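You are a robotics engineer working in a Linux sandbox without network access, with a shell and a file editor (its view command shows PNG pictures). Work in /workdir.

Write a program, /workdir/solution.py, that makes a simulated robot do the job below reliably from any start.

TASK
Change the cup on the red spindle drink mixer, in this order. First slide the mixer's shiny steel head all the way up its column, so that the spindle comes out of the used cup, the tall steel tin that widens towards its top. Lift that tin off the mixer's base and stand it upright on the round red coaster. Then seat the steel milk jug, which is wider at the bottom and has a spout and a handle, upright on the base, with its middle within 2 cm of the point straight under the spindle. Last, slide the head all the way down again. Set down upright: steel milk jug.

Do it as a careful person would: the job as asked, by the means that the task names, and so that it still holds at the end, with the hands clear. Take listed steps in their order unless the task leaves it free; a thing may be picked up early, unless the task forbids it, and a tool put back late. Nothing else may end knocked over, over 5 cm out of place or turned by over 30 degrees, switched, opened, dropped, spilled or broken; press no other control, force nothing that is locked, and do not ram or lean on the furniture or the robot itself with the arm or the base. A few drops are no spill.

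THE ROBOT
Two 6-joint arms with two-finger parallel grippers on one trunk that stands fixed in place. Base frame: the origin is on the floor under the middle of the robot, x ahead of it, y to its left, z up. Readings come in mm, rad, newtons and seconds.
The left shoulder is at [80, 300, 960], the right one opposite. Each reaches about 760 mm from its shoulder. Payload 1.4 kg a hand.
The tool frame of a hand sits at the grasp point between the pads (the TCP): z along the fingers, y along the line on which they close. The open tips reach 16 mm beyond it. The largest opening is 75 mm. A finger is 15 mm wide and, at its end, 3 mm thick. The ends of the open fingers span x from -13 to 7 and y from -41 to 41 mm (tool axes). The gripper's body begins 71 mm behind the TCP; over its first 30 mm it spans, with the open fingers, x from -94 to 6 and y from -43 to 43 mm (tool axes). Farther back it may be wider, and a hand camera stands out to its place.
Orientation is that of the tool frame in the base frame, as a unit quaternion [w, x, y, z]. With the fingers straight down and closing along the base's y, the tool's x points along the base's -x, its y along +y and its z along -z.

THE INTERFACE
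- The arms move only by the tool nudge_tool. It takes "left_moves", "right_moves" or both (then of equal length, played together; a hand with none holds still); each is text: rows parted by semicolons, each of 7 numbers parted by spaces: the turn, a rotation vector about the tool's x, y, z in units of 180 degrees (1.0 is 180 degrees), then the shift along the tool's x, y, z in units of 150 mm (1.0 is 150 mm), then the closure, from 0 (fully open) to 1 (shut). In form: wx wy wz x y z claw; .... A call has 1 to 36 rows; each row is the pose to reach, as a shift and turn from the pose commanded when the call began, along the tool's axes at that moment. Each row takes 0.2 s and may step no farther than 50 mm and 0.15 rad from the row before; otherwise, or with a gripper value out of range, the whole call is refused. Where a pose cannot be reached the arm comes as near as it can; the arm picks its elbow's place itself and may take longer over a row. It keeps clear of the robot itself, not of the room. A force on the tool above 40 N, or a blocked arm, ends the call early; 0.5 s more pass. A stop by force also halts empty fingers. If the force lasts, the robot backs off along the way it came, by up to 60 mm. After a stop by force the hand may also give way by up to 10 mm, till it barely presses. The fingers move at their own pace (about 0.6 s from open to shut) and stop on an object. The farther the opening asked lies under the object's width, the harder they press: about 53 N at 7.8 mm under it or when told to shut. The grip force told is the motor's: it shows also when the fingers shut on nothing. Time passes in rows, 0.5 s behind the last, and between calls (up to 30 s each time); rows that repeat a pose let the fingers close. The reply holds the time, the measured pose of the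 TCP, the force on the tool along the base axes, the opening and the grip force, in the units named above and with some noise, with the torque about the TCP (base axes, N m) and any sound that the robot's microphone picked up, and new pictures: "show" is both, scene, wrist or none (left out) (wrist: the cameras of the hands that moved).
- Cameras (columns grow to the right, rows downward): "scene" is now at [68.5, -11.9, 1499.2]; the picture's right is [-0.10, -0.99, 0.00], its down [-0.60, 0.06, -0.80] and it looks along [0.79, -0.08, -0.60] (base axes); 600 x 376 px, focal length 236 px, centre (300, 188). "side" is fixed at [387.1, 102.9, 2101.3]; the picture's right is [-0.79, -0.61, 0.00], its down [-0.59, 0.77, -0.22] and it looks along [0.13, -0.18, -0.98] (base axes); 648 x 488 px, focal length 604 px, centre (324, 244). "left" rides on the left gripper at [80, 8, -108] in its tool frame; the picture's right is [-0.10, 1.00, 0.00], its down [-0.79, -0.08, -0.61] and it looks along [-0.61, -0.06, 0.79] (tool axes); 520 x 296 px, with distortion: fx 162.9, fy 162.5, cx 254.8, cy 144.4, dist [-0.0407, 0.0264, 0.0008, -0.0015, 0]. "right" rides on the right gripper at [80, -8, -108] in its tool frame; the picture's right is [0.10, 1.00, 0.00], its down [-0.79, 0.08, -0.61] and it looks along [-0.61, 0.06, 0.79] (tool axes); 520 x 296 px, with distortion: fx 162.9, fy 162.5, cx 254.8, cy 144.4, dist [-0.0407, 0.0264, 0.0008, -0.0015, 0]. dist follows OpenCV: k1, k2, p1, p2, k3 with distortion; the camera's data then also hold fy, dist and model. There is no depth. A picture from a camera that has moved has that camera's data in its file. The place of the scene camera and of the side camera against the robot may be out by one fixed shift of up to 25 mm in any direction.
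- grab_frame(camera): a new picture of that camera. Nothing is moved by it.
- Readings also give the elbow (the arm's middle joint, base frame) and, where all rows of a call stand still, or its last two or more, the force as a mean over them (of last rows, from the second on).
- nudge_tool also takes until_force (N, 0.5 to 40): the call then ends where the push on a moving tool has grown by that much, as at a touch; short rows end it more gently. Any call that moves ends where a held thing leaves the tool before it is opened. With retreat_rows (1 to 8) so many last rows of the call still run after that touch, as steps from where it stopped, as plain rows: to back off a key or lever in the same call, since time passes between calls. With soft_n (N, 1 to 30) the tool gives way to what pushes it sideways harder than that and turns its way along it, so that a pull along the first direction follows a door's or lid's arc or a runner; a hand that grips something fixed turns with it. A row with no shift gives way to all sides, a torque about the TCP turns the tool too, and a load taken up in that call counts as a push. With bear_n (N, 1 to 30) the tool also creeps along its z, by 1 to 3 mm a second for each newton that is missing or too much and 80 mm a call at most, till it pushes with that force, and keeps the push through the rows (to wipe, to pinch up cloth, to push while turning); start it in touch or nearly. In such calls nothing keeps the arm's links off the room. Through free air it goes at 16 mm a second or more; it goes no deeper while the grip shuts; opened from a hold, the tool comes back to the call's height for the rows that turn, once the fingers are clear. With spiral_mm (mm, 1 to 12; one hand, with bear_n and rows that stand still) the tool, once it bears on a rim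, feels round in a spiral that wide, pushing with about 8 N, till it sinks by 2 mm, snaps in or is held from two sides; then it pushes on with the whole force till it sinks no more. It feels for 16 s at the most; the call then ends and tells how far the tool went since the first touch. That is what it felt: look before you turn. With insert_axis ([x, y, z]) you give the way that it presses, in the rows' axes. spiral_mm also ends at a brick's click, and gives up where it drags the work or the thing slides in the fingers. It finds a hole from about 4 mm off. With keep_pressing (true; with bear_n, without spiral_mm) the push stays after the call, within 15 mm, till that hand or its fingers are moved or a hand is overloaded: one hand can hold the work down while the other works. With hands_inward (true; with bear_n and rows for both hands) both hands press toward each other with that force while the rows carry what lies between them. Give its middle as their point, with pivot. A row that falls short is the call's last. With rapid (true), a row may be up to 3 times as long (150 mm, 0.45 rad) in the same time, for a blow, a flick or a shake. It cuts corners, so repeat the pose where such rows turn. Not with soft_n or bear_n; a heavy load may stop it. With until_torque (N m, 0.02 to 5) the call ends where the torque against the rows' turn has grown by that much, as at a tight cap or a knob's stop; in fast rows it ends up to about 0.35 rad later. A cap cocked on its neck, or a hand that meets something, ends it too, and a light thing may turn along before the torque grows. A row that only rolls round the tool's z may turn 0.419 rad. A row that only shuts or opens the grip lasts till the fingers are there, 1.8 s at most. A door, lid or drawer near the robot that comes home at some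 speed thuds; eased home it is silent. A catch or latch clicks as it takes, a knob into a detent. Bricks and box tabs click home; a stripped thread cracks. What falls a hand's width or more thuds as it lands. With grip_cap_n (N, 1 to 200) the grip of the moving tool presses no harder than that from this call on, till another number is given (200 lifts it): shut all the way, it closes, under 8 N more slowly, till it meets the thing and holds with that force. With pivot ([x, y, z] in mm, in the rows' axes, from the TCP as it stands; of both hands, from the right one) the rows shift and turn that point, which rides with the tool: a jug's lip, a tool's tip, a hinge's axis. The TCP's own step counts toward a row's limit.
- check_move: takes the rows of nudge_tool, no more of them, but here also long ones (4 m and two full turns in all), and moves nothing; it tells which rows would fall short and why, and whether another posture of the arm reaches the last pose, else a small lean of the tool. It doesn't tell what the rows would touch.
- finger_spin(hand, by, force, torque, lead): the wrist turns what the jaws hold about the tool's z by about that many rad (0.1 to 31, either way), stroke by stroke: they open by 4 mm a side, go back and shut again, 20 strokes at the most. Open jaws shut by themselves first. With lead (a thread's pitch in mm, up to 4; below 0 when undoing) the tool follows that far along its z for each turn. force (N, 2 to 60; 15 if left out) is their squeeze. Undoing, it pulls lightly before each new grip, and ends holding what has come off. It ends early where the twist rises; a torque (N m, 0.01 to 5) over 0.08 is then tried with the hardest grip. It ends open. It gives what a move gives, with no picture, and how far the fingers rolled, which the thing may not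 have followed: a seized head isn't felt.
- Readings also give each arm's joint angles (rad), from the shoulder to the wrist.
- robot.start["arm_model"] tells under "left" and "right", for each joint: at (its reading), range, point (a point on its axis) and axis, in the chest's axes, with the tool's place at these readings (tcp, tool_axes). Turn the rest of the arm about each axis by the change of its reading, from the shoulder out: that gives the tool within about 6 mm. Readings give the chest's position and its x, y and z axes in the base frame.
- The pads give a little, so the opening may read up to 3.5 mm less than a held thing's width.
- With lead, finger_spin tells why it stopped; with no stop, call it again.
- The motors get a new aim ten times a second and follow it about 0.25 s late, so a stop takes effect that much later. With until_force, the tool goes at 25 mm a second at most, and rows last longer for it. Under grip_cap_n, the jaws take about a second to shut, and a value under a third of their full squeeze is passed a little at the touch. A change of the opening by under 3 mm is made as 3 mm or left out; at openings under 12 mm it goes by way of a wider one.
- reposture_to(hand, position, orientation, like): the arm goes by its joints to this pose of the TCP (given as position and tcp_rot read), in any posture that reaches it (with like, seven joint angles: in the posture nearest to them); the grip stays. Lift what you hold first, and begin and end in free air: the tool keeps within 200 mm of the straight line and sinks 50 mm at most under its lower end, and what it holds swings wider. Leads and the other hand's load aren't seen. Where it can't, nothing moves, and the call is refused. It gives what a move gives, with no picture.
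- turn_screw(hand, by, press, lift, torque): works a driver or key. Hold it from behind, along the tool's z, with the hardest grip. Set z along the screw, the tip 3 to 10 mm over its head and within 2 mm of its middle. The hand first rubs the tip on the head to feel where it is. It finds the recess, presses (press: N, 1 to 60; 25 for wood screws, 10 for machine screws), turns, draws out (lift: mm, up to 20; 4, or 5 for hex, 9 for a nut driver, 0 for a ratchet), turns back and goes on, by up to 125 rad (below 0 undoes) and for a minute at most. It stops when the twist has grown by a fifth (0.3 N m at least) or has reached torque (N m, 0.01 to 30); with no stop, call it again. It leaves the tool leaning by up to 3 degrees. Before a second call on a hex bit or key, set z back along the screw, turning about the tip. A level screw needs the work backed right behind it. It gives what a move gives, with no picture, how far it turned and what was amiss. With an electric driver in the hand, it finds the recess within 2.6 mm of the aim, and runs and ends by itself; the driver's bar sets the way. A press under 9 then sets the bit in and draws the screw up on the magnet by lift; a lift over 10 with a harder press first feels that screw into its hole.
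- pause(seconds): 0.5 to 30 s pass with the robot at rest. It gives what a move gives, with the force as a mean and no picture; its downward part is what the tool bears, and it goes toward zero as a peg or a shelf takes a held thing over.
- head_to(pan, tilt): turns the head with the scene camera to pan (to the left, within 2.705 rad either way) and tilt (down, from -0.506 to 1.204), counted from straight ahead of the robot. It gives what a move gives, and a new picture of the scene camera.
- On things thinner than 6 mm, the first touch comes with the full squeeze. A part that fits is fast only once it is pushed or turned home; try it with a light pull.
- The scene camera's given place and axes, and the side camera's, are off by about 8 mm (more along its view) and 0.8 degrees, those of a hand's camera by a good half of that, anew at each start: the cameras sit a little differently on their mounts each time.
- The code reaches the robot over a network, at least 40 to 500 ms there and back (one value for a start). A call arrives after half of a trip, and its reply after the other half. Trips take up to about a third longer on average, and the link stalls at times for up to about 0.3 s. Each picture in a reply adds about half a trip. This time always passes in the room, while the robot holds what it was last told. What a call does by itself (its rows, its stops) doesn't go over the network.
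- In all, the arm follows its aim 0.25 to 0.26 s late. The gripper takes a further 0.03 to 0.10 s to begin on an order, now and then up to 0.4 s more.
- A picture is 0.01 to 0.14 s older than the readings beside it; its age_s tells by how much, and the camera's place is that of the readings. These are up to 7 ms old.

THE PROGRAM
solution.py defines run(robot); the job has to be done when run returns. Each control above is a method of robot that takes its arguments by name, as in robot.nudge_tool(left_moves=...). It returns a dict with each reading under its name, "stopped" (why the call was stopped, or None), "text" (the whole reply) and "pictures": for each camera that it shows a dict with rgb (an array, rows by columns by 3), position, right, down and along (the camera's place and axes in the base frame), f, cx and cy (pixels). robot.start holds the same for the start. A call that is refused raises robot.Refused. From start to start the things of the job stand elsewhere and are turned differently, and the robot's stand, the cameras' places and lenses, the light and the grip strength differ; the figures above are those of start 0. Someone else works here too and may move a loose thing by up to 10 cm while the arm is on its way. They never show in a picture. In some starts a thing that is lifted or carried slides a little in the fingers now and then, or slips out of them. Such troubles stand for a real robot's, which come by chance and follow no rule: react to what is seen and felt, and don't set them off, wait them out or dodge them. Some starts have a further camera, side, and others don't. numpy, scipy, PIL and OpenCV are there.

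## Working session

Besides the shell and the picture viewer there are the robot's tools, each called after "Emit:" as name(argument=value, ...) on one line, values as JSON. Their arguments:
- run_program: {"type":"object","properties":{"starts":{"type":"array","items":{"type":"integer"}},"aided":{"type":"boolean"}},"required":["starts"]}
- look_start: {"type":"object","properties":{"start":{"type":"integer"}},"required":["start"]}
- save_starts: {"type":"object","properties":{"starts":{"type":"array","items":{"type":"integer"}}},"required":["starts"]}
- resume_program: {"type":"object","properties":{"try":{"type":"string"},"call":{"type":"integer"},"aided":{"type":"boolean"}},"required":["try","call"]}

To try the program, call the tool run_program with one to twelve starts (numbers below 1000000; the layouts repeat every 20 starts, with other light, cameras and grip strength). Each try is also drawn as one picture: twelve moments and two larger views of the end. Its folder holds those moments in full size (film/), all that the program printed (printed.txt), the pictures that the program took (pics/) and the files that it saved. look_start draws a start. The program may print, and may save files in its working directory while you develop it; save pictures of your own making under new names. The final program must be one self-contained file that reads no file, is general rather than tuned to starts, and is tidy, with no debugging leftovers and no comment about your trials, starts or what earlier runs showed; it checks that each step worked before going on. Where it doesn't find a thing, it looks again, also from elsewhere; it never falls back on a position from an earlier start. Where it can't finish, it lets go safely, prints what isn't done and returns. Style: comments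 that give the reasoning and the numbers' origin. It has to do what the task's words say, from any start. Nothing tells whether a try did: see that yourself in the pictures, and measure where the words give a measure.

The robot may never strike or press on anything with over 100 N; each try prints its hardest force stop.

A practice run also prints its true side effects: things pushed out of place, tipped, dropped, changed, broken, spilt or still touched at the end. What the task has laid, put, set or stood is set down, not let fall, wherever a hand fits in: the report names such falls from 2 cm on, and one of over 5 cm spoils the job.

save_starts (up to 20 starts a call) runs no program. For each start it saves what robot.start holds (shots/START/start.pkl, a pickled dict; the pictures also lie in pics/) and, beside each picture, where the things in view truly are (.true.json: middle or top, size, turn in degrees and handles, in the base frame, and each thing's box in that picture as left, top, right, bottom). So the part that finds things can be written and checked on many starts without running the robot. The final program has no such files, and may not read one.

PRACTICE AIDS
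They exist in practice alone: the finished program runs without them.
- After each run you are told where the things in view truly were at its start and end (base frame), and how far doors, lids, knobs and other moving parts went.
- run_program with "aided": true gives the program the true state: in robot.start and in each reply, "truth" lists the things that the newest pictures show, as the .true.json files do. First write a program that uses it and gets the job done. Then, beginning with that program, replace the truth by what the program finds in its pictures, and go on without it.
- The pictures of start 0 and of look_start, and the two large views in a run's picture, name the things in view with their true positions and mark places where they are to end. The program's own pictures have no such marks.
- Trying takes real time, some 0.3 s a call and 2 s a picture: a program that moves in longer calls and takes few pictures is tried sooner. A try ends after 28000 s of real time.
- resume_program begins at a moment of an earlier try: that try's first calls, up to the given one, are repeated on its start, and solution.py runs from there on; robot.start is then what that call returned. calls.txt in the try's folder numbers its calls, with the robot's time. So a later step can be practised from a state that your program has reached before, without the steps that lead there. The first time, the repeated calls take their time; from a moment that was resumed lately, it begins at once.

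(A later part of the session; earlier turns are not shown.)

```bash
cd /workdir; cat src/50_bench* src/60_plan*
```

```text
COUNTER = 900.0  # the bench's frame has the counter here; each camera is shifted to agree
MIXER, HEAD, COASTER, FINGERS = Mixer("mixer"), Head("mixer's head"), Coaster("coaster"), Fingers("fingers")
TIN = Vessel("tin", foot=30, rim=43, height=130, weight=1.3)
JUG = Jug("jug", foot=43.5, rim=34, height=110, weight=2.0)
GOALS = {TIN: COASTER, JUG: MIXER}
BASE_HEIGHT = -Mixer.BASE[2][0]


class Relief:
    """How high things stand over the counter, on a grid of 5 mm."""

    ORIGIN, CELL, SIZE = np.array([100.0, -700.0]), 5.0, (200, 280)

    def __init__(self, edge):
        self.edge = edge
        self.top = np.zeros(self.SIZE, np.float32)
        self.points = grid(*map(range, self.SIZE)).reshape(*self.SIZE, 2) * self.CELL + self.ORIGIN
        self._grown = {}

    def near(self, place, radius):
        return flat(self.points - place[:2]) <= radius

    def box(self, place, yaw, xs, ys):
        x, y = np.moveaxis((self.points - place[:2]) @ spin(yaw)[:2, :2], -1, 0)
        return (x >= xs[0]) & (x <= xs[1]) & (y >= ys[0]) & (y <= ys[1])

    def add(self, cells, height):
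        self.top = np.maximum(self.top, np.float32(height) * cells)

    def highest(self, places, radius):
        """The greatest height within a radius of each place."""
        n = int(round(radius / self.CELL))
        if n not in self._grown:
            self._grown[n] = cv2.dilate(self.top, cv2.getStructuringElement(cv2.MORPH_ELLIPSE, (2 * n + 1,) * 2))
        cells = np.clip(np.round((places[:, :2] - self.ORIGIN) / self.CELL), 0, np.subtract(self.SIZE, 1))
        return self._grown[n][tuple(cells.astype(int).T)]

    def on_counter(self, places, margin):
        return places[:, 0] > self.edge + margin


class Bench:
    """Where the things of the job are, and how to find them in a picture."""

    SEARCHED = grid(np.arange(390, 900, 6), span(540, 6), [COUNTER])  # all that the arms can reach
    # A thing in plain view scores 0.3 to 0.5, the best of the clutter about 0.2, a given empty place under 0.1.
    CLEAR, LIKELY, FAINT = 0.26, 0.18, 0.12
    TURNS = np.arange(0, 360, 6)

    def __init__(self):
        self.place, self.yaw = {}, dict.fromkeys((MIXER, HEAD, COASTER, TIN, JUG), 0.0)
        self.edge = None
        self.doubt = 3
        self.belief = np.zeros(len(self.TURNS))  # for each turn of the jug from its noted yaw

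    def head_lift(self):
        return round(self.place[HEAD][2] - self.place[MIXER][2])

    def set_lift(self, lift):
        """Pictures tell the head's lift within 10 mm; near an end of its travel it is taken to be there."""
        end = 0.0 if lift < Head.TRAVEL / 2 else Head.TRAVEL
        self.place[HEAD] = self.place[MIXER] + (end if abs(lift - end) < 15 else lift) * UP

    def at_goal(self, vessel):
        """The tin has to stand wholly on the coaster. The jug may be 20 mm off, less the camera's doubt.

        The jug has two middles, its body's and that with the handle: both count.
        """
        off = self.place[vessel] - self.place[GOALS[vessel]]
        if vessel is TIN:
            return flat(off) < Coaster.RADIUS - TIN.foot
        return max(flat(off), flat(off + Jug.MIDDLE * heading(self.yaw[JUG]))) < 20 - self.doubt

    def from_seat(self, places):
        return (places - self.place[MIXER]) @ spin(self.yaw[MIXER])

    def over_base(self, places):
        x, y, _ = np.moveaxis(self.from_seat(places), -1, 0)
        return (x > Mixer.BASE[0][0]) & (x < Mixer.BASE[0][1]) & (np.abs(y) < Mixer.BASE[1][1])

    def grounded(self, thing, places):
        """The places at the height where the thing would rest there."""
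        rise = np.where(self.over_base(places), BASE_HEIGHT, 0.0)
        if thing is COASTER:
            rise = rise + Coaster.THICK
        elif COASTER in self.place:
            rise = rise + Coaster.THICK * (flat(places - self.place[COASTER]) < Coaster.RADIUS)
        return places * (1, 1, 0) + (COUNTER + rise[..., None]) * UP

    def hull(self, vessel):
        return self.place[vessel] + vessel.hull() @ spin(self.yaw[vessel]).T

    def without_vessels(self, view):
        """To look for the coaster in: the vessels mirror its red, and one may stand on it."""
        return view.without(*[self.hull(vessel) for vessel in (TIN, JUG) if vessel in self.place])

    def find_mixer(self, view):
        """Place, yaw and score of the mixer; its height is left free, as that shows the camera's own."""
        guesses = grid(np.arange(400, 950, 10), span(600, 10), [COUNTER + BASE_HEIGHT], span(60, 15))
        # Points on the base's corners and the column, which a vessel on the seat hides only in part.
        probes = np.array([(-55, -55, 0), (-55, 55, 0), (20, -65, 0), (20, 65, 0), (80, 0, 150), (80, 0, 200)])
        pixels = view.project(guesses[:, None, :3] + probes @ spin(guesses[:, 3]).swapaxes(1, 2))
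        guesses = guesses[view.sample(view.redness(), pixels).mean(1) > 0.45]
        if not len(guesses):
            return None, 0.0, 0.0
        rough, _ = search(lambda x, blur: MIXER.fit(view, x[:, :3], spin(x[:, 3]), blur), guesses, (4, 4, 0, 2), 2)
        axes = sight_axes(view, rough[:3] + 60 * UP)
        x, score = search(lambda x, blur: MIXER.fit(view, rough[:3] + x[:, :3] @ axes, spin(x[:, 3]), blur),
                          grid(span(64, 8), span(12, 4), span(12, 4), rough[3] + span(4, 4)), (4, 2, 2, 1), 1)
        return rough[:3] + x[:3] @ axes, x[3], score

    def find_edge(self, view):
        """The counter's front: the first long edge across the picture, coming from the mixer."""
        seat = self.place[MIXER]
        xs = seat[0] - np.arange(100, 400, 2)
        lines = grid(xs, seat[1] + np.arange(0, 600, 10), [COUNTER]).reshape(len(xs), -1, 3)
        match, _ = view.match(lines, heading(90.0))
        found = np.flatnonzero(match.mean(1) > 0.4)
        return xs[found[0]] if len(found) else xs[0]

    def find_lift(self, view):
        """How far up the head is, and the score of that."""
        seat, turned = self.place[MIXER], spin(self.yaw[MIXER])
        x, score = search(lambda x, blur: HEAD.fit(view, seat + x, turned, blur),
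                          grid([0], span(3, 3), np.arange(-6, Head.TRAVEL + 9, 3)), (0, 1, 2), 1)
        return x[2], score

    def find(self, view, thing, around=None, radius=0):
        """Place and score of a loose thing: within a radius of a place, or anywhere."""
        places = self.SEARCHED
        if around is not None:
            step = min(radius / 4, 5)
            places = around + grid(span(radius, step), span(radius, step), [0])
        x, y, _ = self.from_seat(places).T
        places = self.grounded(thing, places[(np.abs(y) > 100) | (x < (-100 if thing is COASTER else 45)) | (x > 160)])
        if thing is COASTER:
            view = self.without_vessels(view)
            red = view.sample(view.redness(), view.project(places[:, None] + 35 * heading(np.arange(0, 360, 30))))
            places = places[red.mean(1) > 0.15]
        else:
            other = TIN if thing is JUG else JUG
            if other in self.place:
                places = places[flat(places - self.place[other]) > TIN.foot + JUG.foot - 10]
        if not len(places):
            return None, 0.0
        shape = JUG.body if thing is JUG else thing
        place, score = search(lambda x, blur: shape.fit(view, x, np.eye(3), blur), places, (2, 2, 0))
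        if thing is not JUG:
            return place, score
        x, score = search(lambda x, blur: JUG.fit(view, x[:, :3], spin(x[:, 3]), blur),
                          np.r_[place, 0] + grid(span(3, 3), span(3, 3), [0], self.TURNS), (2, 2, 0, 4), 0.7)
        return x[:3], score

    def see_handle(self, view, place):
        """Note which way the jug at this place is turned.

        From before it the body hides the handle, and the spout may pass for
        it. So earlier pictures count too, as much as two good ones (0.03 each)
        at most, and allowing for some 20 degrees that it has turned since.
        """
        x = grid(self.yaw[JUG] + self.TURNS, span(2, 2), span(2, 2), [0])
        scores = JUG.fit(view, place + x[:, 1:], spin(x[:, 0]), 0.7).reshape(len(self.TURNS), -1).max(1)
        drift = 0.01 * (wrap(self.TURNS[:, None] - self.TURNS) / 20) ** 2
        belief = scores + np.maximum((self.belief - drift).max(1), -0.06)
        best = np.argmax(belief)
        self.yaw[JUG] = wrap(self.yaw[JUG] + self.TURNS[best])
        self.belief = np.roll(belief - belief[best], -best)

    def note(self, view, thing, place):
        self.place[thing] = place
        if thing is JUG:
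            self.see_handle(view, place)

    def displacement(self, view, things, doubt):
        """How far from their places things show in a picture (one shift for all), and the score there.

        Doubt is the spread to expect, in mm: along the line of sight, across it, and up.
        """
        first = things[0]
        axes = sight_axes(view, self.place[first] + (Head.BAR if first is HEAD else 60 * UP))
        if first is COASTER:
            view = self.without_vessels(view)

        def fit(x, blur):
            return sum(t.fit(view, self.place[t] + x @ axes, spin(self.yaw[t]), blur) for t in things)

        guesses = grid(*[span(2.5 * d, step) for d, step in zip(doubt, (8, 4, 4))])
        x, _ = search(lambda x, blur: fit(x, blur) - 0.01 * ((x / doubt) ** 2).sum(1), guesses, (3, 2, 2))
        return x @ axes, fit(x[None], 0)[0]

    def overhead(self):
        """Points up the raised spindle and head, and the radius at each: agitator, shaft, handle."""
        z = Head.TIP + np.arange(0, 250, 10)
        radii = np.select([z < Head.TIP + 25, z < Head.PROFILE[0][1]], [Head.AGITATOR, 4], 6 - Head.BAR[0])
        return self.place[MIXER] + (z[:, None] + Head.TRAVEL) * UP, radii

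    def relief(self, without):
        relief = Relief(self.edge)
        seat, yaw = self.place[MIXER], self.yaw[MIXER]
        # The back of the counter, from the column on, is where the bar's other things stand; some are
        # glass and hardly show. So all of it counts as a tumbler high, save where the job's things are.
        back = relief.box(seat, yaw, (70, 900), (-900, 900))
        back &= ~relief.box(seat, yaw, (0, Mixer.COLUMN[0][0]), Mixer.BASE[1])
        for thing in (COASTER, TIN, JUG):
            back &= ~relief.near(self.place[thing], 70)
        relief.add(back, 90)
        relief.add(relief.box(seat, yaw, *Mixer.BASE[:2]), BASE_HEIGHT)
        relief.add(relief.box(seat, yaw, *Mixer.COLUMN[:2]), 600)
        relief.add(relief.near(self.place[COASTER], Coaster.RADIUS), Coaster.THICK)
        for vessel in (TIN, JUG):
            if vessel is not without:
                cells = relief.near(self.place[vessel], vessel.reach)
                if vessel is JUG:
                    cells |= relief.box(self.place[JUG], self.yaw[JUG], (-45, Jug.HANDLE[:, 0].max()), (-14, 14))
                relief.add(cells, vessel.height + self.place[vessel][2] - COUNTER)
        return relief


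class Grasp:
    """A pinch on a vessel's rim: both vessels are too wide for the jaws.

    The fingers point along the wall, on its left (side 1) or right (-1),
    one inside and one outside. Offset and axes give the tool against the
    vessel's foot while the hand points straight ahead.
    """

    OPENING = 28.0
    # For each pitch of the fingers, how readily the pinch lets go: shallow ones reach farther, but hold less wall.
    RISKS = {45: 1.0, 35: 1.05, 25: 1.2, 20: 2.0, 17: 4.0}
    # The shut hand, as faces (normal in tool axes with y unsigned, distance): the tips,
    # under side and top, the fingers' slanting backs and sides, and the body's sides.
    FACES = np.array([(0, 0, 1, 16), (1, 0, 0, 7), (-1, 0, 0, 94),
                      (-0.73, 0, 0.68, 20), (0, 0.96, 0.29, 7.5), (0, 1, 0, 35)])

    def __init__(self, arm, vessel, side, pitch):
        self.arm, self.vessel, self.side, self.pitch = arm, vessel, side, pitch
        self.risk = self.RISKS[pitch]
        self.cost = 900 * (self.risk - 1) + 60 * (side != arm.side)  # like all costs, in mm of way
        # A flat finger can lie along as much of the round wall as bulges by 4.6 mm; the steeper, the deeper it gets.
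        slope = np.tan(np.radians(pitch))
        depth = self.depth = min(np.sqrt(8 * 4.6 * vessel.rim) * slope, 26)
        slant = np.arctan2(vessel.rim - vessel.foot, vessel.height)
        self.axes = turn([-side * slant, 0, 0]) @ attitude(0, pitch)
        # The pads press on a triangle of wall. Its middle, a third of the way back from the tip,
        # has to lie where the wall runs along the fingers, or they squeeze the vessel away.
        tip = np.array([depth / slope / 3, side * (vessel.radius(vessel.height - depth / 2) - 4),
                        vessel.height - depth])
        self.offset = tip - self.axes @ np.array([5.0, 0.0, 16.0])
        self.handle = None

    def pose(self, foot, yaw, back=0.0, up=0.0):
        turned = spin(yaw)
        return foot + turned @ (self.offset + np.array([-back, 0, up])), turned @ self.axes

    def foot(self):
        """Where the vessel's foot is by the hand's pose, and the hand's yaw."""
        place, axes = self.arm.pose()
        turned = axes @ self.axes.T
        return place - turned @ self.offset, bearing(turned[:, 0])

    def handle_cost(self, handle):
        """For the jug's handle at an angle from the hand's yaw: the fingers must miss it and the spout."""
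        apart = np.abs(wrap(handle - 90 * self.side))
        cost = np.where((apart >= 42) & (apart <= 120), 2 * np.abs(apart - 85) + 1000 * (apart < 50), np.inf)
        return cost if self.vessel is JUG else np.zeros_like(cost)

    def usual_hang(self, handle):
        """How the vessel gives in the pinch: a shift (mm), a lean aside and ahead, and its yaw (degrees).

        The jug's wall narrows upwards, so the pads squeeze its foot forward and its handle round to them.
        """
        return np.array([2, 0, -2, 0, -4, handle + 5 * self.side] if self.vessel is JUG else [0] * 6, float)

    def hanging(self, hangs):
        """For each hang: the foot's shift and the vessel's axes."""
        pinch = np.array([0, self.side * self.vessel.rim, self.vessel.height - 8])
        lean = turn(np.radians(hangs[:, 3:] * (1, 1, 0)))
        return pinch + hangs[:, :3] - lean @ pinch, lean @ spin(hangs[:, 5])

    def placed(self, hangs):
        """For each hang: the vessel's foot and axes on the bench, by the hand's pose."""
        shift, axes = self.hanging(hangs)
        place, tool = self.arm.pose()
        turned = tool @ self.axes.T
        return place + (shift - self.offset) @ turned.T, turned @ axes

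    def holding(self, hang):
        """This grasp as it is with the vessel hanging so; its height then goes by the foot's low edge."""
        (shift,), (axes,) = self.hanging(hang[None])
        held = copy.copy(self)
        held.offset = self.offset - shift + self.vessel.foot * flat(axes[:, 2]) * UP
        held.handle = hang[5] if self.vessel is JUG else None
        return held

    def aim(self, goal, yaw):
        """Where the foot is to stand. The jug's two middles go to either side of the spindle; across
        that line there is room for 2 mm toward the hand, which keeps the fingers off the agitator."""
        if self.handle is None:
            return goal + 0 * heading(yaw)
        across = 2 * self.side * np.sign(heading(self.handle)[0])
        return goal + spin(yaw + self.handle) @ (-Jug.MIDDLE / 2, across, 0)

    def parts(self, back=0.0, up=0.0):
        """The hand's low parts as balls against the vessel's foot: its camera, stalk and fingers."""
        balls = [((80, 8 * self.arm.side, -108), 26), ((40, 0, -120), 26), ((-15, 0, -55), 30), ((-5, 0, 0), 15)]
        return [(self.offset + np.array([-back, 0, up]) + self.axes @ c - r * UP, r) for c, r in balls]

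    def spindle_cost(self, bench, feet, yaws, opening):
        """Grows as the hand nears the raised spindle. The faces overstate the fingers by about 5 mm,
        and the soft arm gives way to a brush of 12 more."""
        place, axes = self.pose(feet, yaws)
        points, radii = bench.overhead()
        near = flat(place - points[0]) < 200
        local = (points - place[near, None]) @ axes[near]
        local[..., 1] = np.abs(local[..., 1]) - opening / 2
        gap = np.full(len(feet), np.inf)
        gap[near] = ((local @ self.FACES[:, :3].T - self.FACES[:, 3]).max(-1) - radii).min(-1)
        return np.where(gap > -17, np.maximum(6 - gap, 0) ** 2 / 10, np.inf)


class Ways:
    """Where a grasp can take its vessel: a lattice of places on the counter and yaws of the hand.

    The vessel is carried low, so that it stays upright if it slips: each
    state has the least lift that clears what stands there, and lift costs.
    """

    STEP = 15
    YAWS = np.arange(-60, 61, 10)
    MARGIN = 18  # the arm's lag, and the doubt in where things stand
    HOVER = 20

    def __init__(self, grasp, bench, spare):
        self.grasp, self.bench = grasp, bench
        vessel, relief, seat = grasp.vessel, bench.relief(without=grasp.vessel), bench.place[MIXER]
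        xs, ys = (np.arange(low + (at - low) % self.STEP, high, self.STEP)
                  for low, high, at in ((380, 790, seat[0]), (-450, 460, seat[1])))
        self.shape = len(xs), len(ys), len(self.YAWS)
        states = grid(xs, ys, self.YAWS)
        self.feet, self.yaws = states * (1, 1, 0) + COUNTER * UP, states[:, 2]
        turned = spin(self.yaws)

        def needed(parts):
            tops = [relief.highest(self.feet + turned @ low, r + self.MARGIN) for low, r in parts]
            return np.max([np.where(top > 0, top - low[2], -np.inf) for top, (low, _) in zip(tops, parts)], 0)

        body = [(z * UP, max(vessel.radius(z), vessel.radius(z + 45))) for z in (0, 45, 90)]
        if grasp.handle is not None:
            body.append((63 * heading(grasp.handle) + 30 * UP, 12))
        hand, body = needed(grasp.parts()), needed(body)
        under = flat(self.feet - seat) < vessel.reach + Head.AGITATOR + self.MARGIN + 1.5 * self.STEP
        self.lift = np.maximum(np.maximum(hand, body), 0) + np.where(under, self.low_hover(vessel), self.HOVER)
        lifted = self.feet + self.lift[:, None] * UP
        # 10 mm more leave room for the command, which leads by the load.
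        self.open = grasp.arm.reaches(*grasp.pose(lifted + 10 * UP, self.yaws), spare)
        self.open &= ~under | (self.lift <= BASE_HEIGHT + self.low_hover(vessel) + 1)
        cost = self.lift / self.HOVER + grasp.spindle_cost(bench, lifted, self.yaws, 6)
        cost += relief.highest(self.feet, vessel.reach + 2 * self.MARGIN) > self.lift
        cost += 20 * ~relief.on_counter(self.feet, 20)
        self.open &= np.isfinite(cost)
        cost *= grasp.risk

        self.awkward = 0.1 * (self.yaws - bearing(self.feet - grasp.arm.shoulder)) ** 2
        self.hand_fits = self.open & (np.maximum(hand, needed(grasp.parts(60, 30))) < -5)
        self.may_stand = self.hand_fits & (body < 0) & relief.on_counter(self.feet, vessel.foot + 15)
        self.may_stand &= relief.highest(self.feet, vessel.foot + 2 * self.MARGIN) == 0  # the foot may swing out

        index = np.arange(len(states)).reshape(self.shape)
        padded = np.pad(np.where(self.open.reshape(self.shape), index, -1), 1, constant_values=-1)
        starts, ends, costs = [], [], []
        for step in grid(*[(-1, 0, 1)] * 3).astype(int):
            end = padded[tuple(slice(1 + s, 1 + s + n) for s, n in zip(step, self.shape))].ravel()
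            start = np.flatnonzero(self.open & (end >= 0) & step.any())
            starts.append(start)
            ends.append(end[start])
            costs.append(np.linalg.norm(step * (self.STEP, self.STEP, 10)) * (cost[start] + cost[end[start]]) / 2)
        self.edges = [np.concatenate(part) for part in (costs, starts, ends)]

    @staticmethod
    def low_hover(vessel):
        """Under the raised spindle: a third of the gap between it and the rim."""
        return (Head.TIP + Head.TRAVEL - vessel.height) / 3

    def ends(self, places):
        """The states in which the hand can come and go at a place (or one for each yaw), and what that costs."""
        yaws = self.YAWS.astype(float)
        places = np.broadcast_to(places, (len(yaws), 3))
        states = np.argmin(flat(self.feet - places[:, None]), 1) + np.arange(len(yaws))
        cost = self.awkward[states] + 50 * self.grasp.spindle_cost(self.bench, places, yaws, Grasp.OPENING)
        fits = self.hand_fits[states] & np.isfinite(cost)
        return states[fits], cost[fits]

    def nearest(self, place, yaw):
        """The open state next to a pose, or None if that is over two steps away."""
        off = np.where(self.open, np.hypot(flat(self.feet - place), self.yaws - yaw), np.inf)
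        return np.argmin(off) if off.min() < 2 * self.STEP else None

    def costs(self, starts, before=0.0):
        """The least cost to each state from any of the starts, with what was spent before them; and the state it comes from."""
        n = len(self.feet)  # one more node, from which all starts are reached
        entries = np.broadcast_to(before + 1, len(starts)), np.full(len(starts), n), starts
        costs, *nodes = map(np.concatenate, zip(self.edges, entries))
        costs, previous = dijkstra(coo_matrix((costs, nodes), shape=(n + 1, n + 1)), indices=n, return_predecessors=True)
        return costs[:n], previous

    def path(self, start, end):
        """From one (foot, yaw) to over another. Each state is as high as its neighbours need."""
        first, last = self.nearest(*start), self.nearest(*end)
        if first is None or last is None:
            raise Trouble("an end of the way is out of reach")
        states, previous = [last], self.costs([first])[1]
        while states[0] != first:
            if previous[states[0]] < 0:
                raise Trouble("the way is barred")
            states.insert(0, previous[states[0]])
        lifts = [self.lift[states[max(k - 1, 0):k + 2]].max() for k in range(len(states))]
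        way = [start] + [(self.feet[s], self.yaws[s]) for s in states[1:-1]] + [end]
        return [(foot * (1, 1, 0) + (COUNTER + lift) * UP, yaw)
                for (foot, yaw), lift in zip(way, lifts * 2)]


def plan_transfer(arms, bench, vessel, spare):
    """The best next carry as (grasp, yaw, stop, yaw at the end); stop is None if it ends at the goal.

    Where no arm can do it well in one, the vessel is stood at a stop or two
    and taken anew. Gives None if there is no way with so many mm of reach to spare.
    """
    place, goal, stop_cost, yaws = bench.place[vessel], bench.place[GOALS[vessel]], 1500, len(Ways.YAWS)
    choices = []
    for grasp in [Grasp(arm, vessel, side, pitch) for arm in arms for side in (1, -1) for pitch in Grasp.RISKS]:
        ways, loaded = Ways(grasp, bench, spare), grasp.holding(grasp.usual_hang(0))
        loaded.handle = None
        choices.append((grasp, ways, Ways(loaded, bench, spare) if vessel is JUG else ways))
    # What the rest costs from a stop at each place, for each direction of the handle: in one carry, then in two.
    handles = np.arange(0, 360, 10)
    onward = np.full((len(ways.feet) // yaws, len(handles)), np.inf)
    for _ in range(2):
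        rest, starts = onward.min(1).repeat(yaws), []
        for grasp, ways, loaded in choices:
            after = np.where(ways.may_stand, rest + ways.awkward, np.inf)
            ends, cost = loaded.ends(goal)
            after[ends] = cost
            ends = np.flatnonzero(np.isfinite(after))
            to_go = loaded.costs(ends, after[ends])[0]
            cost = np.where(ways.may_stand, to_go + stop_cost + grasp.cost + ways.awkward, np.inf).reshape(-1, yaws, 1)
            onward = np.minimum(onward, (cost + grasp.handle_cost(handles - Ways.YAWS[:, None])).min(1))
            for start, first in zip(*ways.ends(place)):
                first += grasp.cost + grasp.handle_cost(bench.yaw[vessel] - ways.yaws[start])
                starts.append((first + to_go[start], first, grasp, ways, ways.yaws[start]))
    # So far the handle took no room. The starts that look best are now worked out with it.
    best = (np.inf,)
    for guess, first, grasp, ways, yaw in sorted(starts, key=lambda start: start[0]):
        if guess > best[0] + 1000 or np.isinf(first):
            continue
        hang = grasp.usual_hang(wrap(bench.yaw[vessel] - yaw))
        if vessel is JUG:
            ways = Ways(grasp.holding(hang), bench, spare)
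        start = ways.nearest(place, yaw)
        if start is None:
            continue
        cost = ways.costs([start], first)[0]
        options = [(cost[end] + last, grasp, yaw, None, ways.yaws[end])
                   for end, last in zip(*ways.ends(ways.grasp.aim(goal, Ways.YAWS)))]
        turned = np.round((hang[5] + ways.yaws) / 10).astype(int) % len(handles)
        cost = np.where(ways.may_stand, cost + ways.awkward + onward[np.arange(len(cost)) // yaws, turned], np.inf)
        end = np.argmin(cost)
        best = min(best, *options, (cost[end], grasp, yaw, ways.feet[end], ways.yaws[end]), key=lambda option: option[0])
    return best[1:] if np.isfinite(best[0]) else None
```

```bash
cd /workdir; cat src/70_lookout* src/75_steps* src/79_job*
```

```text
class Lookout:
    """Keeps the bench up to date with the head's camera, and sets the hands right by it."""

    GAZES = (0.0, 0.68), (-0.4, 0.75), (0.4, 0.75)  # pan and tilt; the first shows the raised head too
    MOVED = 15  # the head's camera places things within 8 mm

    def __init__(self, link, arms, bench):
        self.link, self.arms, self.bench = link, arms, bench
        self.errors = {}

    def scene(self, gaze):
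        """The head's picture, levelled by the room's edges and shifted to agree on the mixer; None without it."""
        bench = self.bench
        view = View(self.link.call("head_to", pan=gaze[0], tilt=gaze[1])["pictures"]["scene"])
        if gaze in self.errors:
            level, shift = self.errors[gaze]
            view.axes = view.axes @ level
        else:
            found = view.room_turn(np.radians(grid(*[span(2, 2)] * 3)))
            level = np.eye(3) if found is None else turn(found)
            view.axes = view.axes @ level
            if MIXER in bench.place:
                shift, score = bench.displacement(view, [MIXER], (8, 6, 6))
            else:
                seat, yaw, score = bench.find_mixer(view)
            if score < 0.2:
                return None
            if MIXER not in bench.place:
                shift = (seat[2] - COUNTER - BASE_HEIGHT) * UP
                bench.place[MIXER] = seat - shift
                bench.yaw[MIXER] = bench.yaw[HEAD] = yaw
            self.errors[gaze] = level, shift
        view.eye = view.eye - shift
        return view

    def views(self):
        """Pictures from more and more places: the head's gazes, then each hand's."""
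        for gaze in self.GAZES:
            view = self.scene(gaze)
            if view is not None:
                yield view
        if MIXER in self.bench.place:
            for arm in self.arms:
                for y in (250, 0):
                    yield arm.face(np.array([self.bench.place[MIXER][0] - 80, y * arm.side, COUNTER]), 0)
                arm.park()

    def spot(self, view, thing, radius=None):
        """Whether the view shows the thing: still in its place, or clearly in another, which is then noted."""
        bench = self.bench
        known, stayed = bench.place.get(thing), 0.0
        if known is not None:
            place, score = bench.find(view, thing, known, 12)
            stayed = score if score and flat(place - known) <= self.MOVED else 0.0
            if thing is JUG and stayed > Bench.CLEAR and not radius:
                bench.see_handle(view, place)
        place, score = bench.find(view, thing, known, radius) if radius else bench.find(view, thing)
        if score > max(Bench.CLEAR, stayed + 0.05) and (known is None or flat(place - known) > self.MOVED):
            bench.note(view, thing, place)
            return True
        # The tin hides most of the coaster that it stands on.
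        covered = thing is COASTER and known is not None and flat(bench.place.get(TIN, 0) - known) < Coaster.RADIUS
        return stayed > Bench.FAINT or covered

    def survey(self):
        """Find all the things of the job. The arms are parked."""
        bench, missing, seen = self.bench, [HEAD, TIN, JUG, COASTER], []
        for view in self.views():
            seen.append(view)
            if bench.edge is None:
                bench.edge = bench.find_edge(view)
            if HEAD in missing:
                lift, score = bench.find_lift(view)
                if score > 0.08:
                    bench.set_lift(lift)
                    missing.remove(HEAD)
            missing = [thing for thing in missing if thing is HEAD or not self.spot(view, thing)]
            if not missing:
                return
        if not seen or HEAD in missing:
            raise Trouble("no picture shows the mixer with its head")
        # Where no picture shows a thing clearly, the best of them has to do; a closer look comes before any grasp.
        for thing in missing:
            view, place, score = max(((view, *bench.find(view, thing)) for view in seen), key=lambda found: found[2])
            if score < Bench.LIKELY:
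                raise Trouble(f"no picture shows the {thing.name}")
            bench.note(view, thing, place)

    def watch(self, arm, held):
        """With a vessel in hand: whether another loose thing has been moved."""
        view = self.scene(self.GAZES[0])
        if view is None:
            return False
        view = view.without(*arm.hulls(), self.bench.hull(held))
        things = [thing for thing in (TIN, JUG, COASTER) if thing is not held]
        before = [self.bench.place[thing] for thing in things]
        for thing in things:
            self.spot(view, thing, 110)
        return any(flat(self.bench.place[thing] - place) > 0 for thing, place in zip(things, before))

    def align(self, arm, view, things, doubt):
        """Set an arm right by things that its picture shows. Doubt is as in Bench.displacement."""
        bench, thing = self.bench, things[0]
        shift, score = bench.displacement(view, things, doubt)
        gone = score < Bench.FAINT
        if thing not in (MIXER, HEAD):
            place, elsewhere = bench.find(view, thing, bench.place[thing], 110)
            gone = gone or (elsewhere > score + 0.05 and flat(place - shift - bench.place[thing]) > self.MOVED)
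            if gone:
                del bench.place[thing]
        if gone:
            raise Trouble(f"the {arm.name} hand's camera doesn't show the {thing.name} where it stood")
        arm.correct(view, shift)

    def align_held(self, arm, vessel, foot, axes):
        """Set an arm right by the vessel that it holds: the head's camera sees that and the goal alike."""
        view = self.scene(self.GAZES[0])
        if view is None:
            return
        view, doubt = view.without(*arm.hulls()), np.array([6, 5, 3])
        shift, score = search(lambda x, blur: vessel.fit(view, foot + x, axes, blur) - 0.01 * ((x / doubt) ** 2).sum(1),
                              grid(span(15, 3), span(12, 3), [0]), (2, 2, 1), blur=0.7, starts=3)
        if score > 0.04:  # the hand hides half of it or more
            arm.shift = arm.shift - shift

    def sight(self, arm, thing, yaw):
        """Face a thing and set the arm right by it; for one on the mixer's base, by the mixer."""
        bench = self.bench
        view = arm.face(bench.place[thing], yaw)
        # Unsighted, the arm and the head's camera disagree by up to 40 mm; from posture to posture, by 10.
        doubt = (10, 8, 7) if arm.sighted else (16, 16, 14)
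        if bench.over_base(bench.place[thing]):
            self.align(arm, view, [MIXER], doubt)
            for vessel in (TIN, JUG):
                if bench.over_base(bench.place[vessel]):
                    self.refine(view, vessel)
            return
        if thing is JUG:
            place, score = bench.find(view, JUG, bench.place[JUG], 30)
            if score > Bench.LIKELY:
                bench.see_handle(view, place)
        self.align(arm, view, [thing], doubt)

    def refine(self, view, vessel):
        """Take a vessel's place from a hand's picture."""
        bench = self.bench
        expected = bench.place.pop(vessel)
        place, score = bench.find(view, vessel, expected, 45)
        if score < Bench.FAINT or (score < Bench.LIKELY and flat(place - expected) > self.MOVED):
            raise Trouble(f"the hand's camera doesn't show the {vessel.name} where it should stand")
        bench.note(view, vessel, place)


class Slide:
    """Slides the mixer's head to an end of its column, by the bar of its handle."""

    NEAR = 8  # the arm's readings tell the way along the column to within that

    def __init__(self, lookout, up):
        self.lookout, self.bench, self.up = lookout, lookout.bench, up
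        self.arm = min(lookout.arms, key=lambda arm: flat(self.bench.place[MIXER] - arm.shoulder))
        self.ahead = heading(self.bench.yaw[MIXER])

    def bar(self):
        return self.bench.place[HEAD] + spin(self.bench.yaw[HEAD]) @ Head.BAR

    def run(self):
        arm, bench = self.arm, self.bench
        self.lookout.sight(arm, MIXER, bench.yaw[MIXER])
        if not self.up and not bench.at_goal(JUG):
            raise Trouble("from close by, the jug isn't under the spindle")
        # The fingers close above and below the bar. Pointing them up a little lengthens the reach,
        # of which some is needed for the command: it leads by 80 mm while the head is pushed up.
        top = self.bar() + (Head.TRAVEL - bench.head_lift() + 80) * UP
        for pitch in (-5, -15):
            axes = attitude(bench.yaw[MIXER], pitch, -90 * arm.side)
            if arm.reaches(top, axes):
                break
        arm.spread(45)
        try:
            arm.travel((self.bar() - 110 * self.ahead, axes), within=6)
            view = arm.look()
            self.lookout.align(arm, view, [HEAD, MIXER], (7, 7, 7))
            arm.move((self.bar() - 45 * self.ahead, axes), within=4)
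            arm.move((self.bar() - 4 * self.ahead, axes), within=3, speed=50)
            if not 6 < arm.grip(0) < 15:  # the bar is 12 mm thick
                raise Trouble("the fingers didn't shut on the bar of the mixer's head")
            arm.relax()
            self.push()
        finally:
            arm.relax()
            arm.grip(45)
            place, axes = arm.pose()
            arm.move((place - np.clip(110 + (place - self.bar()) @ self.ahead, 0, 130) * self.ahead, axes), speed=80)

    def left(self):
        lift = self.bench.head_lift()
        return Head.TRAVEL - lift if self.up else lift

    def push(self):
        """Strokes along the column, until the head is felt at the end of its travel."""
        arm, bench = self.arm, self.bench
        way, stops = 1 if self.up else -1, 0
        # The head moves at about 17 N upwards and 4 N downwards: friction, and its own weight.
        force = 18 if self.up else -6
        (origin, axes), joints, lift = arm.read(), arm.joints(), bench.head_lift()

        def pushing(z, share):
            return arm.chain.leading(origin * (1, 1, 0) + z * UP, axes, share * force * UP, joints)

        for _ in range(14):
            z, left = arm.read()[0][2], self.left()
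            # It jumps ahead by 10 to 17 mm as it breaks free, so the strokes are that much short of the end.
            stroke = way * np.clip(left - 12, np.clip(left + 6, 6, 12), 50)
            # A lead that bent the soft wrist would tip the mixer, so each command is that for a plain force.
            rows = [pushing(z, share) for share in np.sin(np.linspace(0, np.pi / 2, 15)[1:])]
            rows += [pushing(z + part * stroke, 1) for part in np.minimum(np.arange(1, 16) / 14, 1)]
            rows += [pushing(z + stroke, share) for share in np.linspace(1, 0, 8)[1:]]
            stopped = False
            try:
                arm.play(rows)
            except Trouble:
                # Against the end stop, push and friction together can pass the arm's force limit.
                # The arm then backs off and takes the head along, so another stroke has to follow.
                stopped, stops = True, stops + 1
                if left > 25 or stops > 2:
                    raise
            now = arm.read()[0][2]
            bench.place[HEAD] = bench.place[MIXER] + (lift + now - origin[2]) * UP
            if self.left() <= (2 if stops else -2):
                return
            if way * (now - z) < 1.5 and not stopped:
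                if left <= self.NEAR:
                    return
                force += 2 * way
                if abs(force) > (26 if self.up else 14):
                    break
        raise Trouble(f"the mixer's head stopped {bench.head_lift():.0f} mm up its column")


class Carry:
    """Takes a vessel by its rim and stands it at its goal, or at a stop on the way."""

    def __init__(self, lookout, vessel):
        self.lookout, self.bench, self.vessel, self.goal = lookout, lookout.bench, vessel, GOALS[vessel]
        self.hang = None
        self.plan()

    def plan(self):
        # An arm's error shrinks as it straightens, so where need be it is asked for more than it seems to have.
        for self.spare in (6, -6, -18):
            plan = plan_transfer(self.lookout.arms, self.bench, self.vessel, self.spare)
            if plan is not None:
                self.grasp, self.yaw, self.stop, self.end_yaw = plan
                self.arm, self.held = self.grasp.arm, self.grasp
                return
        raise Trouble(f"no arm has a clear way for the {self.vessel.name}")

    def run(self):
        arm, bench, lookout, vessel = self.arm, self.bench, self.lookout, self.vessel
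        lookout.sight(arm, vessel, self.yaw)
        if bench.at_goal(vessel):
            return
        self.plan()  # anew, with what the closer look has shown
        if self.arm is not arm:
            return
        end_shift = None
        if self.stop is None and flat(bench.place[self.goal] - bench.place[vessel]) > 80:
            # The vessel will block the hand's view, so the goal is sighted beforehand.
            shift = arm.shift
            lookout.sight(arm, self.goal, self.end_yaw)
            end_shift, arm.shift = arm.shift, shift
        lookout.sight(arm, vessel, self.yaw)
        self.hover()
        origin, shift = bench.place[vessel], arm.shift
        try:
            self.pinch()
            try:
                self.bring(self.target, self.end_yaw, shift if end_shift is None else end_shift)
            except Trouble:
                if self.holds():
                    self.bring(lambda yaw: origin, self.yaw, shift)
                raise
        finally:
            self.let_go()
        view = arm.face(bench.place[vessel if self.stop is not None else self.goal], self.end_yaw)
        if bench.over_base(bench.place[vessel]):
            lookout.align(arm, view, [MIXER], (3, 3, 3))
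        lookout.refine(view, vessel)

    def target(self, yaw):
        return self.held.aim(self.bench.place[self.goal], yaw) if self.stop is None else self.stop

    def hover(self):
        """A last look, from just before and above the rim: the steeper, the surer its range."""
        arm, foot = self.arm, self.bench.place[self.vessel]
        if self.bench.over_base(foot):
            pose = self.grasp.pose(foot, self.yaw, back=50, up=35)
        else:
            place = self.grasp.pose(foot, self.yaw, back=35, up=65)[0]
            poses = [(place, attitude(self.yaw, pitch)) for pitch in (45, 35, 25, self.grasp.pitch)]
            pose = next((pose for pose in poses if arm.reaches(*pose)), poses[-1])
        arm.move(pose, within=6)
        self.lookout.align(arm, arm.look(), [self.vessel], (4, 5, 4))

    def holds(self):
        # The wall reads 2 to 14 mm in the pinch, as flat pads lie on its curve; empty fingers read under 1.
        return self.arm.claw == 1 and 1 < self.arm.reading("opening") < 18

    def pinch(self):
        arm, grasp, foot = self.arm, self.grasp, self.bench.place[self.vessel]
        arm.spread(Grasp.OPENING)
        arm.move(grasp.pose(foot, self.yaw, back=22, up=grasp.depth + 10), within=2.5, speed=60)
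        arm.move(grasp.pose(foot, self.yaw), within=2.5, speed=40)
        pinched = arm.grip(0)
        if not self.holds():
            raise Trouble(f"the fingers didn't shut on the {self.vessel.name}'s wall")
        self.hang = grasp.usual_hang(wrap(self.bench.yaw[self.vessel] - self.yaw))
        self.held, arm.load = grasp.holding(self.hang), self.vessel.weight
        lift = Ways.low_hover(self.vessel) + 3 if self.bench.over_base(foot) else Ways.HOVER + 5
        arm.move(grasp.pose(foot + lift * UP, self.yaw), within=6, speed=40)
        self.check_hold()
        # The less wall lies between the pads, the less it bulges. Settling takes up to 40 % of the opening.
        if arm.reading("opening") < pinched / 2:
            raise Trouble(f"the {self.vessel.name} has slid to the fingertips")
        self.measure()

    def check_hold(self):
        """Note where the vessel is, and make sure that it is still in the hand."""
        foot, yaw = self.held.foot()
        self.bench.place[self.vessel], self.bench.yaw[self.vessel] = foot, yaw + self.hang[5]
        if not self.holds():
            raise Trouble(f"the {self.vessel.name} has slipped out of the fingers")

    def measure(self):
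        """How the vessel hangs in the pinch, from the hand's picture."""
        arm, grasp, vessel = self.arm, self.grasp, self.vessel
        view = arm.look(holding=(vessel.hull() - self.held.offset) @ grasp.axes)
        jug = vessel is JUG
        doubt = np.array([4, 2.5, 4, 2, 3 if jug else 5, 12])

        def score(x, blur):
            return vessel.fit(view, *grasp.placed(self.hang + x), blur) - 0.01 * ((x / doubt) ** 2).sum(1)

        guesses = grid(span(12, 4), span(4, 2), span(9, 3), span(2, 2), span(9, 3), span(16 * jug, 8))
        self.hang = self.hang + search(score, guesses, (2, 1, 2, 1, 2, 4 * jug), starts=4)[0]
        self.held = grasp.holding(self.hang)

    def bring(self, target, yaw, end_shift):
        """Carry the vessel to just over target(yaw), in legs, looking about after each."""
        arm, way = self.arm, None
        while way is None or way:
            if way is None:
                ways = Ways(self.held, self.bench, self.spare - 12)
                yaw = min(ways.yaws[ways.ends(target(yaw))[0]], key=lambda other: abs(other - yaw), default=yaw)
                way = ways.path(self.held.foot(), (target(yaw), yaw))
            # A leg ends where the vessel is low again.
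            count = next((n for n in range(7, len(way)) if way[n - 1][0][2] < COUNTER + 60), len(way))
            leg, way = way[:count], way[count:]
            # The arm's error goes over from that seen at the start to that seen at the end.
            arm.shift = arm.shift + (end_shift - arm.shift) * len(leg) / (len(leg) + len(way))
            arm.move(*[self.held.pose(*state) for state in leg], within=7, speed=80)
            self.check_hold()
            if self.lookout.watch(arm, self.vessel):
                way = None
        self.measure()
        self.lookout.align_held(arm, self.vessel, *self.grasp.placed(self.hang[None]))
        arm.move(self.held.pose(target(yaw) + 12 * UP, yaw), within=2.5, speed=50)
        self.check_hold()

    def lower(self):
        """Down in short steps until the hand sinks no more. Friction also holds it at times, so the
        farther from where the foot should touch, the more steps have to gain nothing."""
        arm, still = self.arm, 0
        for _ in range(40):
            z = arm.read()[0][2]
            arm.glide([(arm.command[0] - 5 * UP, arm.command[1])], 30)
            self.check_hold()
            foot = self.bench.place[self.vessel]
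            height = foot[2] - self.bench.grounded(self.vessel, foot)[2]
            still = still + 1 if z - arm.read()[0][2] < 1.5 else 0
            if still >= (1 if height < 4 else 2 if height < 9 else 4):
                return

    def let_go(self):
        """Set down what is held, open, and draw the fingers out up and back."""
        arm, bench, vessel = self.arm, self.bench, self.vessel
        try:
            if self.holds() and self.hang is not None:
                self.lower()
        finally:
            if self.hang is not None:
                bench.place[vessel] = bench.grounded(vessel, bench.place[vessel])
            arm.relax()
            arm.grip(Grasp.OPENING)
            (place, axes), back = arm.pose(), -heading(self.grasp.foot()[1])
            clear = place + 22 * back + (self.grasp.depth + 12) * UP
            arm.move((clear, axes), (clear + 40 * back + 15 * UP, axes), speed=50)


class Job:
    """Looks, does the first thing that is still to be done, and looks again."""

    ROUNDS = 20  # a job with no trouble takes five or six
    REPEATS = 4  # so often the same trouble, and another try won't mend it

    def __init__(self, robot):
        link = Link(robot)
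        self.arms, self.bench = (Arm(link, "left"), Arm(link, "right")), Bench()
        self.lookout = Lookout(link, self.arms, self.bench)
        self.pushed = None  # the end to which the head was last felt to go: True for the top

    def undone(self):
        """What is left to do, in order, each with its step."""
        bench, steps = self.bench, []
        jug_done = bench.at_goal(JUG)
        if not jug_done and not (self.pushed is True and bench.head_lift() == Head.TRAVEL):
            steps.append(("slide the head up", lambda: self.slide(True)))
        if not bench.at_goal(TIN):
            steps.append(("stand the tin on the coaster", lambda: self.carry(TIN)))
        if not jug_done:
            steps.append(("seat the jug under the spindle", lambda: self.carry(JUG)))
        if not (jug_done and self.pushed is False and bench.head_lift() == 0):
            steps.append(("slide the head down", lambda: self.slide(False)))
        return steps

    def slide(self, up):
        Slide(self.lookout, up).run()
        self.pushed = up

    def carry(self, vessel):
        for arm in self.arms:
            if not arm.sighted:
                # How far an arm truly reaches decides where the other has to leave the vessel.
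                near = min((MIXER, COASTER), key=lambda thing: flat(self.bench.place[thing] - arm.shoulder))
                self.lookout.sight(arm, near, 0)
                self.clear()
        if vessel is JUG and self.bench.over_base(self.bench.place[JUG]):
            # A further grasp has its own risk, so each try at a better seat asks for less margin.
            self.bench.doubt = max(self.bench.doubt - 0.75, 0)
        Carry(self.lookout, vessel).run()

    def clear(self):
        """Park the arms: first straight back till the hand is before the mixer, then aside."""
        for arm in self.arms:
            place, axes = arm.pose()
            if place[2] < COUNTER + 30:
                # The hands start low before the counter's edge.
                arm.travel((place + (-40, 0, 150), attitude(0, 75)))
                arm.park()
            elif flat(place - arm.parking) > 50:
                front = self.bench.place[MIXER][0] - 170 if MIXER in self.bench.place else place[0]
                arm.travel((np.array([min(place[0], front), place[1], max(place[2], Arm.CRUISE)]), axes))
                arm.park()

    def run(self):
        """Gives what is left undone. A step that fails is tried anew from a fresh look."""
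        left, troubles = ["all of it"], []
        for _ in range(self.ROUNDS):
            try:
                self.clear()
                self.lookout.survey()
                steps = self.undone()
                left = [name for name, _ in steps]
                if not steps:
                    break
                steps[0][1]()
                troubles = []
            except Trouble as trouble:
                print(f"Trouble: {trouble}.")
                troubles.append(str(trouble))
                if troubles.count(str(trouble)) == self.REPEATS:
                    break
        try:
            self.clear()
        except Trouble as trouble:
            print(f"Trouble: {trouble}.")
        return left


def run(robot):
    left = Job(robot).run()
    print("Not done: " + "; ".join(left) + "." if left else "Done.")
```

```bash
cd /workdir; cat dev/s.sh; cat dev/log.py | head -170
```

```text
#!/bin/bash
# s.sh run pattern [n]
grep -E "$2" /workdir/runs/$1/dbg.txt | sed -E 's/ +/ /g; s/\[ /[/g; s/\. /  /g; s/ +/ /g; s/the commanded pose.*//; s/\.\]/]/g' | cut -c1-${4:-170} | head -${3:-60}


import pickle, functools, traceback, time as _time
np.set_printoptions(precision=1,suppress=True,linewidth=200)
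LOG=[]; TRUTH={}; EV=[]; _F=open('dbg.txt','w'); _J=[]
NAMES={TIN:'mixing tin',JUG:'steel milk jug',COASTER:'cork coaster',MIXER:'drink mixer base'}
def say(*a):
    t=LOG[-1].get('time_s',0) if LOG else 0
    print('%5.1f %3d'%(t,len(LOG)),*a,file=_F,flush=True)
def true(t):
    if t is HEAD: return true(MIXER)+TRUTH.get('mixer head',{}).get('now',np.nan)*UP
    x=TRUTH.get(NAMES[t])
    if x is None: return np.full(3,np.nan)
    if t is MIXER: return np.array(x['top'],float)
    p=np.r_[x['centre'][:2],x['foot_top_z'][1 if t is COASTER else 0]]
    return p-16*heading(x['yaw']) if t is JUG else p
def tv(v):
    x=TRUTH.get(NAMES[v]); return f"T{true(v)} tilt {x['tilt']} yaw {x['yaw']}" if x else ''
_call=Link.call
def _note(r):
    for t in r.get('truth') or []:
        if t['name'] in TRUTH and t['name'] in ('mixing tin','steel milk jug','cork coaster','drink mixer'):
            d=np.subtract(t['centre'],TRUTH[t['name']]['centre'])
            if np.linalg.norm(d)>6 and not any(r.get(h+'_opening',99)<32 and np.linalg.norm(np.subtract(r[h+'_position'],t['centre']))<110 for h in ('left','right')):
                say('!! MOVED',t['name'],d,'yaw',t.get('yaw'),'tilt',t.get('tilt'),'L',np.subtract(r.get('left_position',[0]*3),t['centre'])+d,'R',np.subtract(r.get('right_position',[0]*3),t['centre'])+d)
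        TRUTH[t['name']]=t
def call(self,control,**a):
    r=_call(self,control,**a); LOG.append(dict(r,control=control)); _note(r)
    heard=[l for l in r['text'].split('\n') if 'heard' in l]
    if r['stopped'] or heard or control=='reposture_to': say('!! call',control,r['stopped'],heard)
    return r
def pic(self,c):
    r=self.robot.grab_frame(camera=c); LOG.append({**self.readings,**r,'control':'grab'}); _note(r); return r['pictures'][c]
Link.call=call; Link.picture=pic
def after(cls,name,fn):
    old=getattr(cls,name)
    def new(self,*a,**k):
        try: r=old(self,*a,**k)
        except Trouble as e:
            if not hasattr(e,'told'): say('!! TROUBLE in',name,e); e.told=1
            raise
        fn(self,r,*a,**k); return r
    setattr(cls,name,new)
def keep(kind,view,**k):
    EV.append(dict(k,kind=kind,i=len(LOG),T=dict(TRUTH),v={**view.__dict__,'_fields':{}},place={t.name:p for t,p in _J[0].bench.place.items()},yaw={t.name:p for t,p in _J[0].bench.yaw.items()}))
after(Job,'__init__',lambda s,r,robot:(_J.append(s),_note(robot.start)))
def _survey(s,r):
    b=s.bench; m=b.place[MIXER]-true(MIXER)
    say('SURVEY frame',m,'yaw %.1f'%b.yaw[MIXER],'lift',b.head_lift(),*[f"{t.name} {b.place[t][:2]} e{(b.place[t]-true(t)-m)[:2]}" for t in (TIN,JUG,COASTER)],'jugyaw %.0f'%b.yaw[JUG])
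after(Lookout,'survey',_survey)
def _disp(s,r,view,things,doubt):
    say('  disp',[t.name for t in things],r[0],'%.2f'%r[1]); keep('disp',view,things=[t.name for t in things],doubt=doubt,r=r)
after(Bench,'displacement',_disp)
def _find(s,r,view,thing,around=None,radius=0):
    if r[0] is not None and radius not in (12,4):
        known=s.place.get(thing)
        if radius in (30,45) or (known is not None and flat(r[0]-known)>15 and r[1]>0.2) or known is None:
            say('  find',thing.name,radius,r[0],'%.2f'%r[1],'err',r[0]-true(thing)-s.place[MIXER]+true(MIXER),tv(thing))
    if radius==45: keep('refine',view,thing=thing.name,r=r)
after(Bench,'find',_find)
after(Bench,'see_handle',lambda s,r,v,p:say('  YAW %.0f'%s.yaw[JUG],'margin %.3f'%-s.belief[7:-6].max(),tv(JUG)))
after(Lookout,'align',lambda s,r,arm,view,things,doubt:say('  align',arm.name,'shift',arm.shift,'bend',np.degrees(arm.bend),'true shift',arm.shift+s.bench.place[things[0]]-true(things[0]),'mount',np.median(arm.mounts,0)))
after(Lookout,'watch',lambda s,r,*a:r and say('!! WATCH saw a move',*[f"{t.name} {s.bench.place[t][:2]} {tv(t)}" for t in (TIN,JUG,COASTER)]))
after(Lookout,'refine',lambda *a:0); after(Lookout,'sight',lambda *a:0)
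after(Carry,'plan',lambda s,r,*a:say('PLAN',s.vessel.name,s.arm.name,s.grasp.side,s.grasp.pitch,s.yaw,s.stop,s.end_yaw,'spare',s.spare))
def _st(msg):
    def f(s,r,*a,**k):
        arm=s.arm; foot,yaw=s.held.foot(); m=s.bench.place[MIXER]-true(MIXER)
        say('  '+msg,'foot',foot-m,'op',arm.reading('opening'),'trim',arm.trim[:3],tv(s.vessel))
    return f
for n in ('check_hold','hover','let_go'): after(Carry,n,_st(n))
after(Carry,'measure',lambda s,r:say('  HANG',s.hang,'bend',np.degrees(s.arm.bend),'handle %.0f'%(s.held.foot()[1]+s.hang[5]),tv(s.vessel)))
after(Carry,'bring',lambda s,r,target,yaw,sh:say('  AIM',target(yaw)-s.bench.place[MIXER]+true(MIXER),'true goal',true(s.goal)))
after(Carry,'pinch',lambda *a:0)
after(Lookout,'align_held',lambda s,r,arm,v,foot,axes:say('  HELD shift',arm.shift,'was mid',foot[0]+axes[0][:,2]*v.height/2-s.bench.place[MIXER]+true(MIXER),tv(v)))
after(Arm,'grip',lambda s,r,o:say('  grip',o,r,s.reading('gripper_force'),tv(TIN),tv(JUG)))
_look=Arm.look
def look(self,holding=None):
    v=_look(self,holding); keep('look',v,arm=self.name,pose=self.pose(),shift=self.shift,bend=self.bend,held=holding is not None); return v
Arm.look=look
_play=Arm.play
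def play(self,commands):
    try: _play(self,commands)
    finally: LOG[-1]['command']=self.command
    if len(commands)==36 and self.claw==1 and self.load==0:
        h=TRUTH.get('mixer head',{}); say('  stroke z %.1f'%self.read()[0][2],h.get('now'),'mixer',true(MIXER),TRUTH.get('drink mixer',{}).get('tilt'),TRUTH.get('drink mixer',{}).get('yaw'))
Arm.play=play
after(Slide,'run',lambda s,r:say('SLID',s.up,s.bench.head_lift(),TRUTH.get('mixer head',{}).get('now')))
_run=run
def run(robot):
    t=_time.process_time()
    try: _run(robot)
    except Exception: say(traceback.format_exc()); raise
    finally:
        if TRUTH:
            j=np.array(TRUTH[NAMES[JUG]]['centre'])-true(MIXER)
            say('END tin',(true(TIN)-true(COASTER))[:2],'jug axis',(true(JUG)-true(MIXER))[:2],'box',j[:2],'worst %.1f'%max(flat(j),flat(true(JUG)-true(MIXER))),'head',TRUTH['mixer head']['now'],'cpu %.0f'%(_time.process_time()-t))
        pickle.dump([{k:v for k,v in r.items() if k!='pictures' or 'scene' in (v or {})} for r in LOG],open('log.pkl','wb')); pickle.dump(EV,open('ev.pkl','wb'))
```

```bash
cd /workdir; grep -E 'PLAN|TROUBLE|MOVED|END|let_go|HANG|AIM|!!' runs/020_start100/dbg.txt | cut -c1-230 | head -60
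```

```text
117.9  32 PLAN tin right 1 35 20.0 [519.2 -89.8 900. ] 20.0 spare 6
124.9  34 PLAN tin right -1 35 10.0 [519.2 -89.8 900. ] 20.0 spare 6
133.3  37 !! MOVED mixing tin [-14.  27.   0.] yaw 0.0 tilt 0 L [-361.7  532.5  129.6] R [-48.9 -44.9 114.4]
133.3  38 !! TROUBLE in align the right hand's camera doesn't show the tin where it stood
139.5  41 PLAN tin right -1 25 -20.0 [654.2  45.2 900. ] 20.0 spare 6
148.1  42 !! TROUBLE in sight the right arm was stopped: out of reach
153.3  45 PLAN tin right -1 25 -20.0 [654.2  45.2 900. ] 20.0 spare 6
162.6  46 !! TROUBLE in sight the right arm was stopped: out of reach
167.7  49 PLAN tin right -1 25 -20.0 [654.2  45.2 900. ] 20.0 spare 6
177.2  50 !! TROUBLE in sight the right arm was stopped: out of reach
182.2  53 PLAN tin right -1 25 -20.0 [654.2  45.2 900. ] 20.0 spare 6
192.2  54 !! TROUBLE in sight the right arm was stopped: out of reach
196.0  56 END tin [  39. -304.] jug axis [-152.  212.] box [-136.  212.] worst 260.9 head 119.9 cpu 49
```

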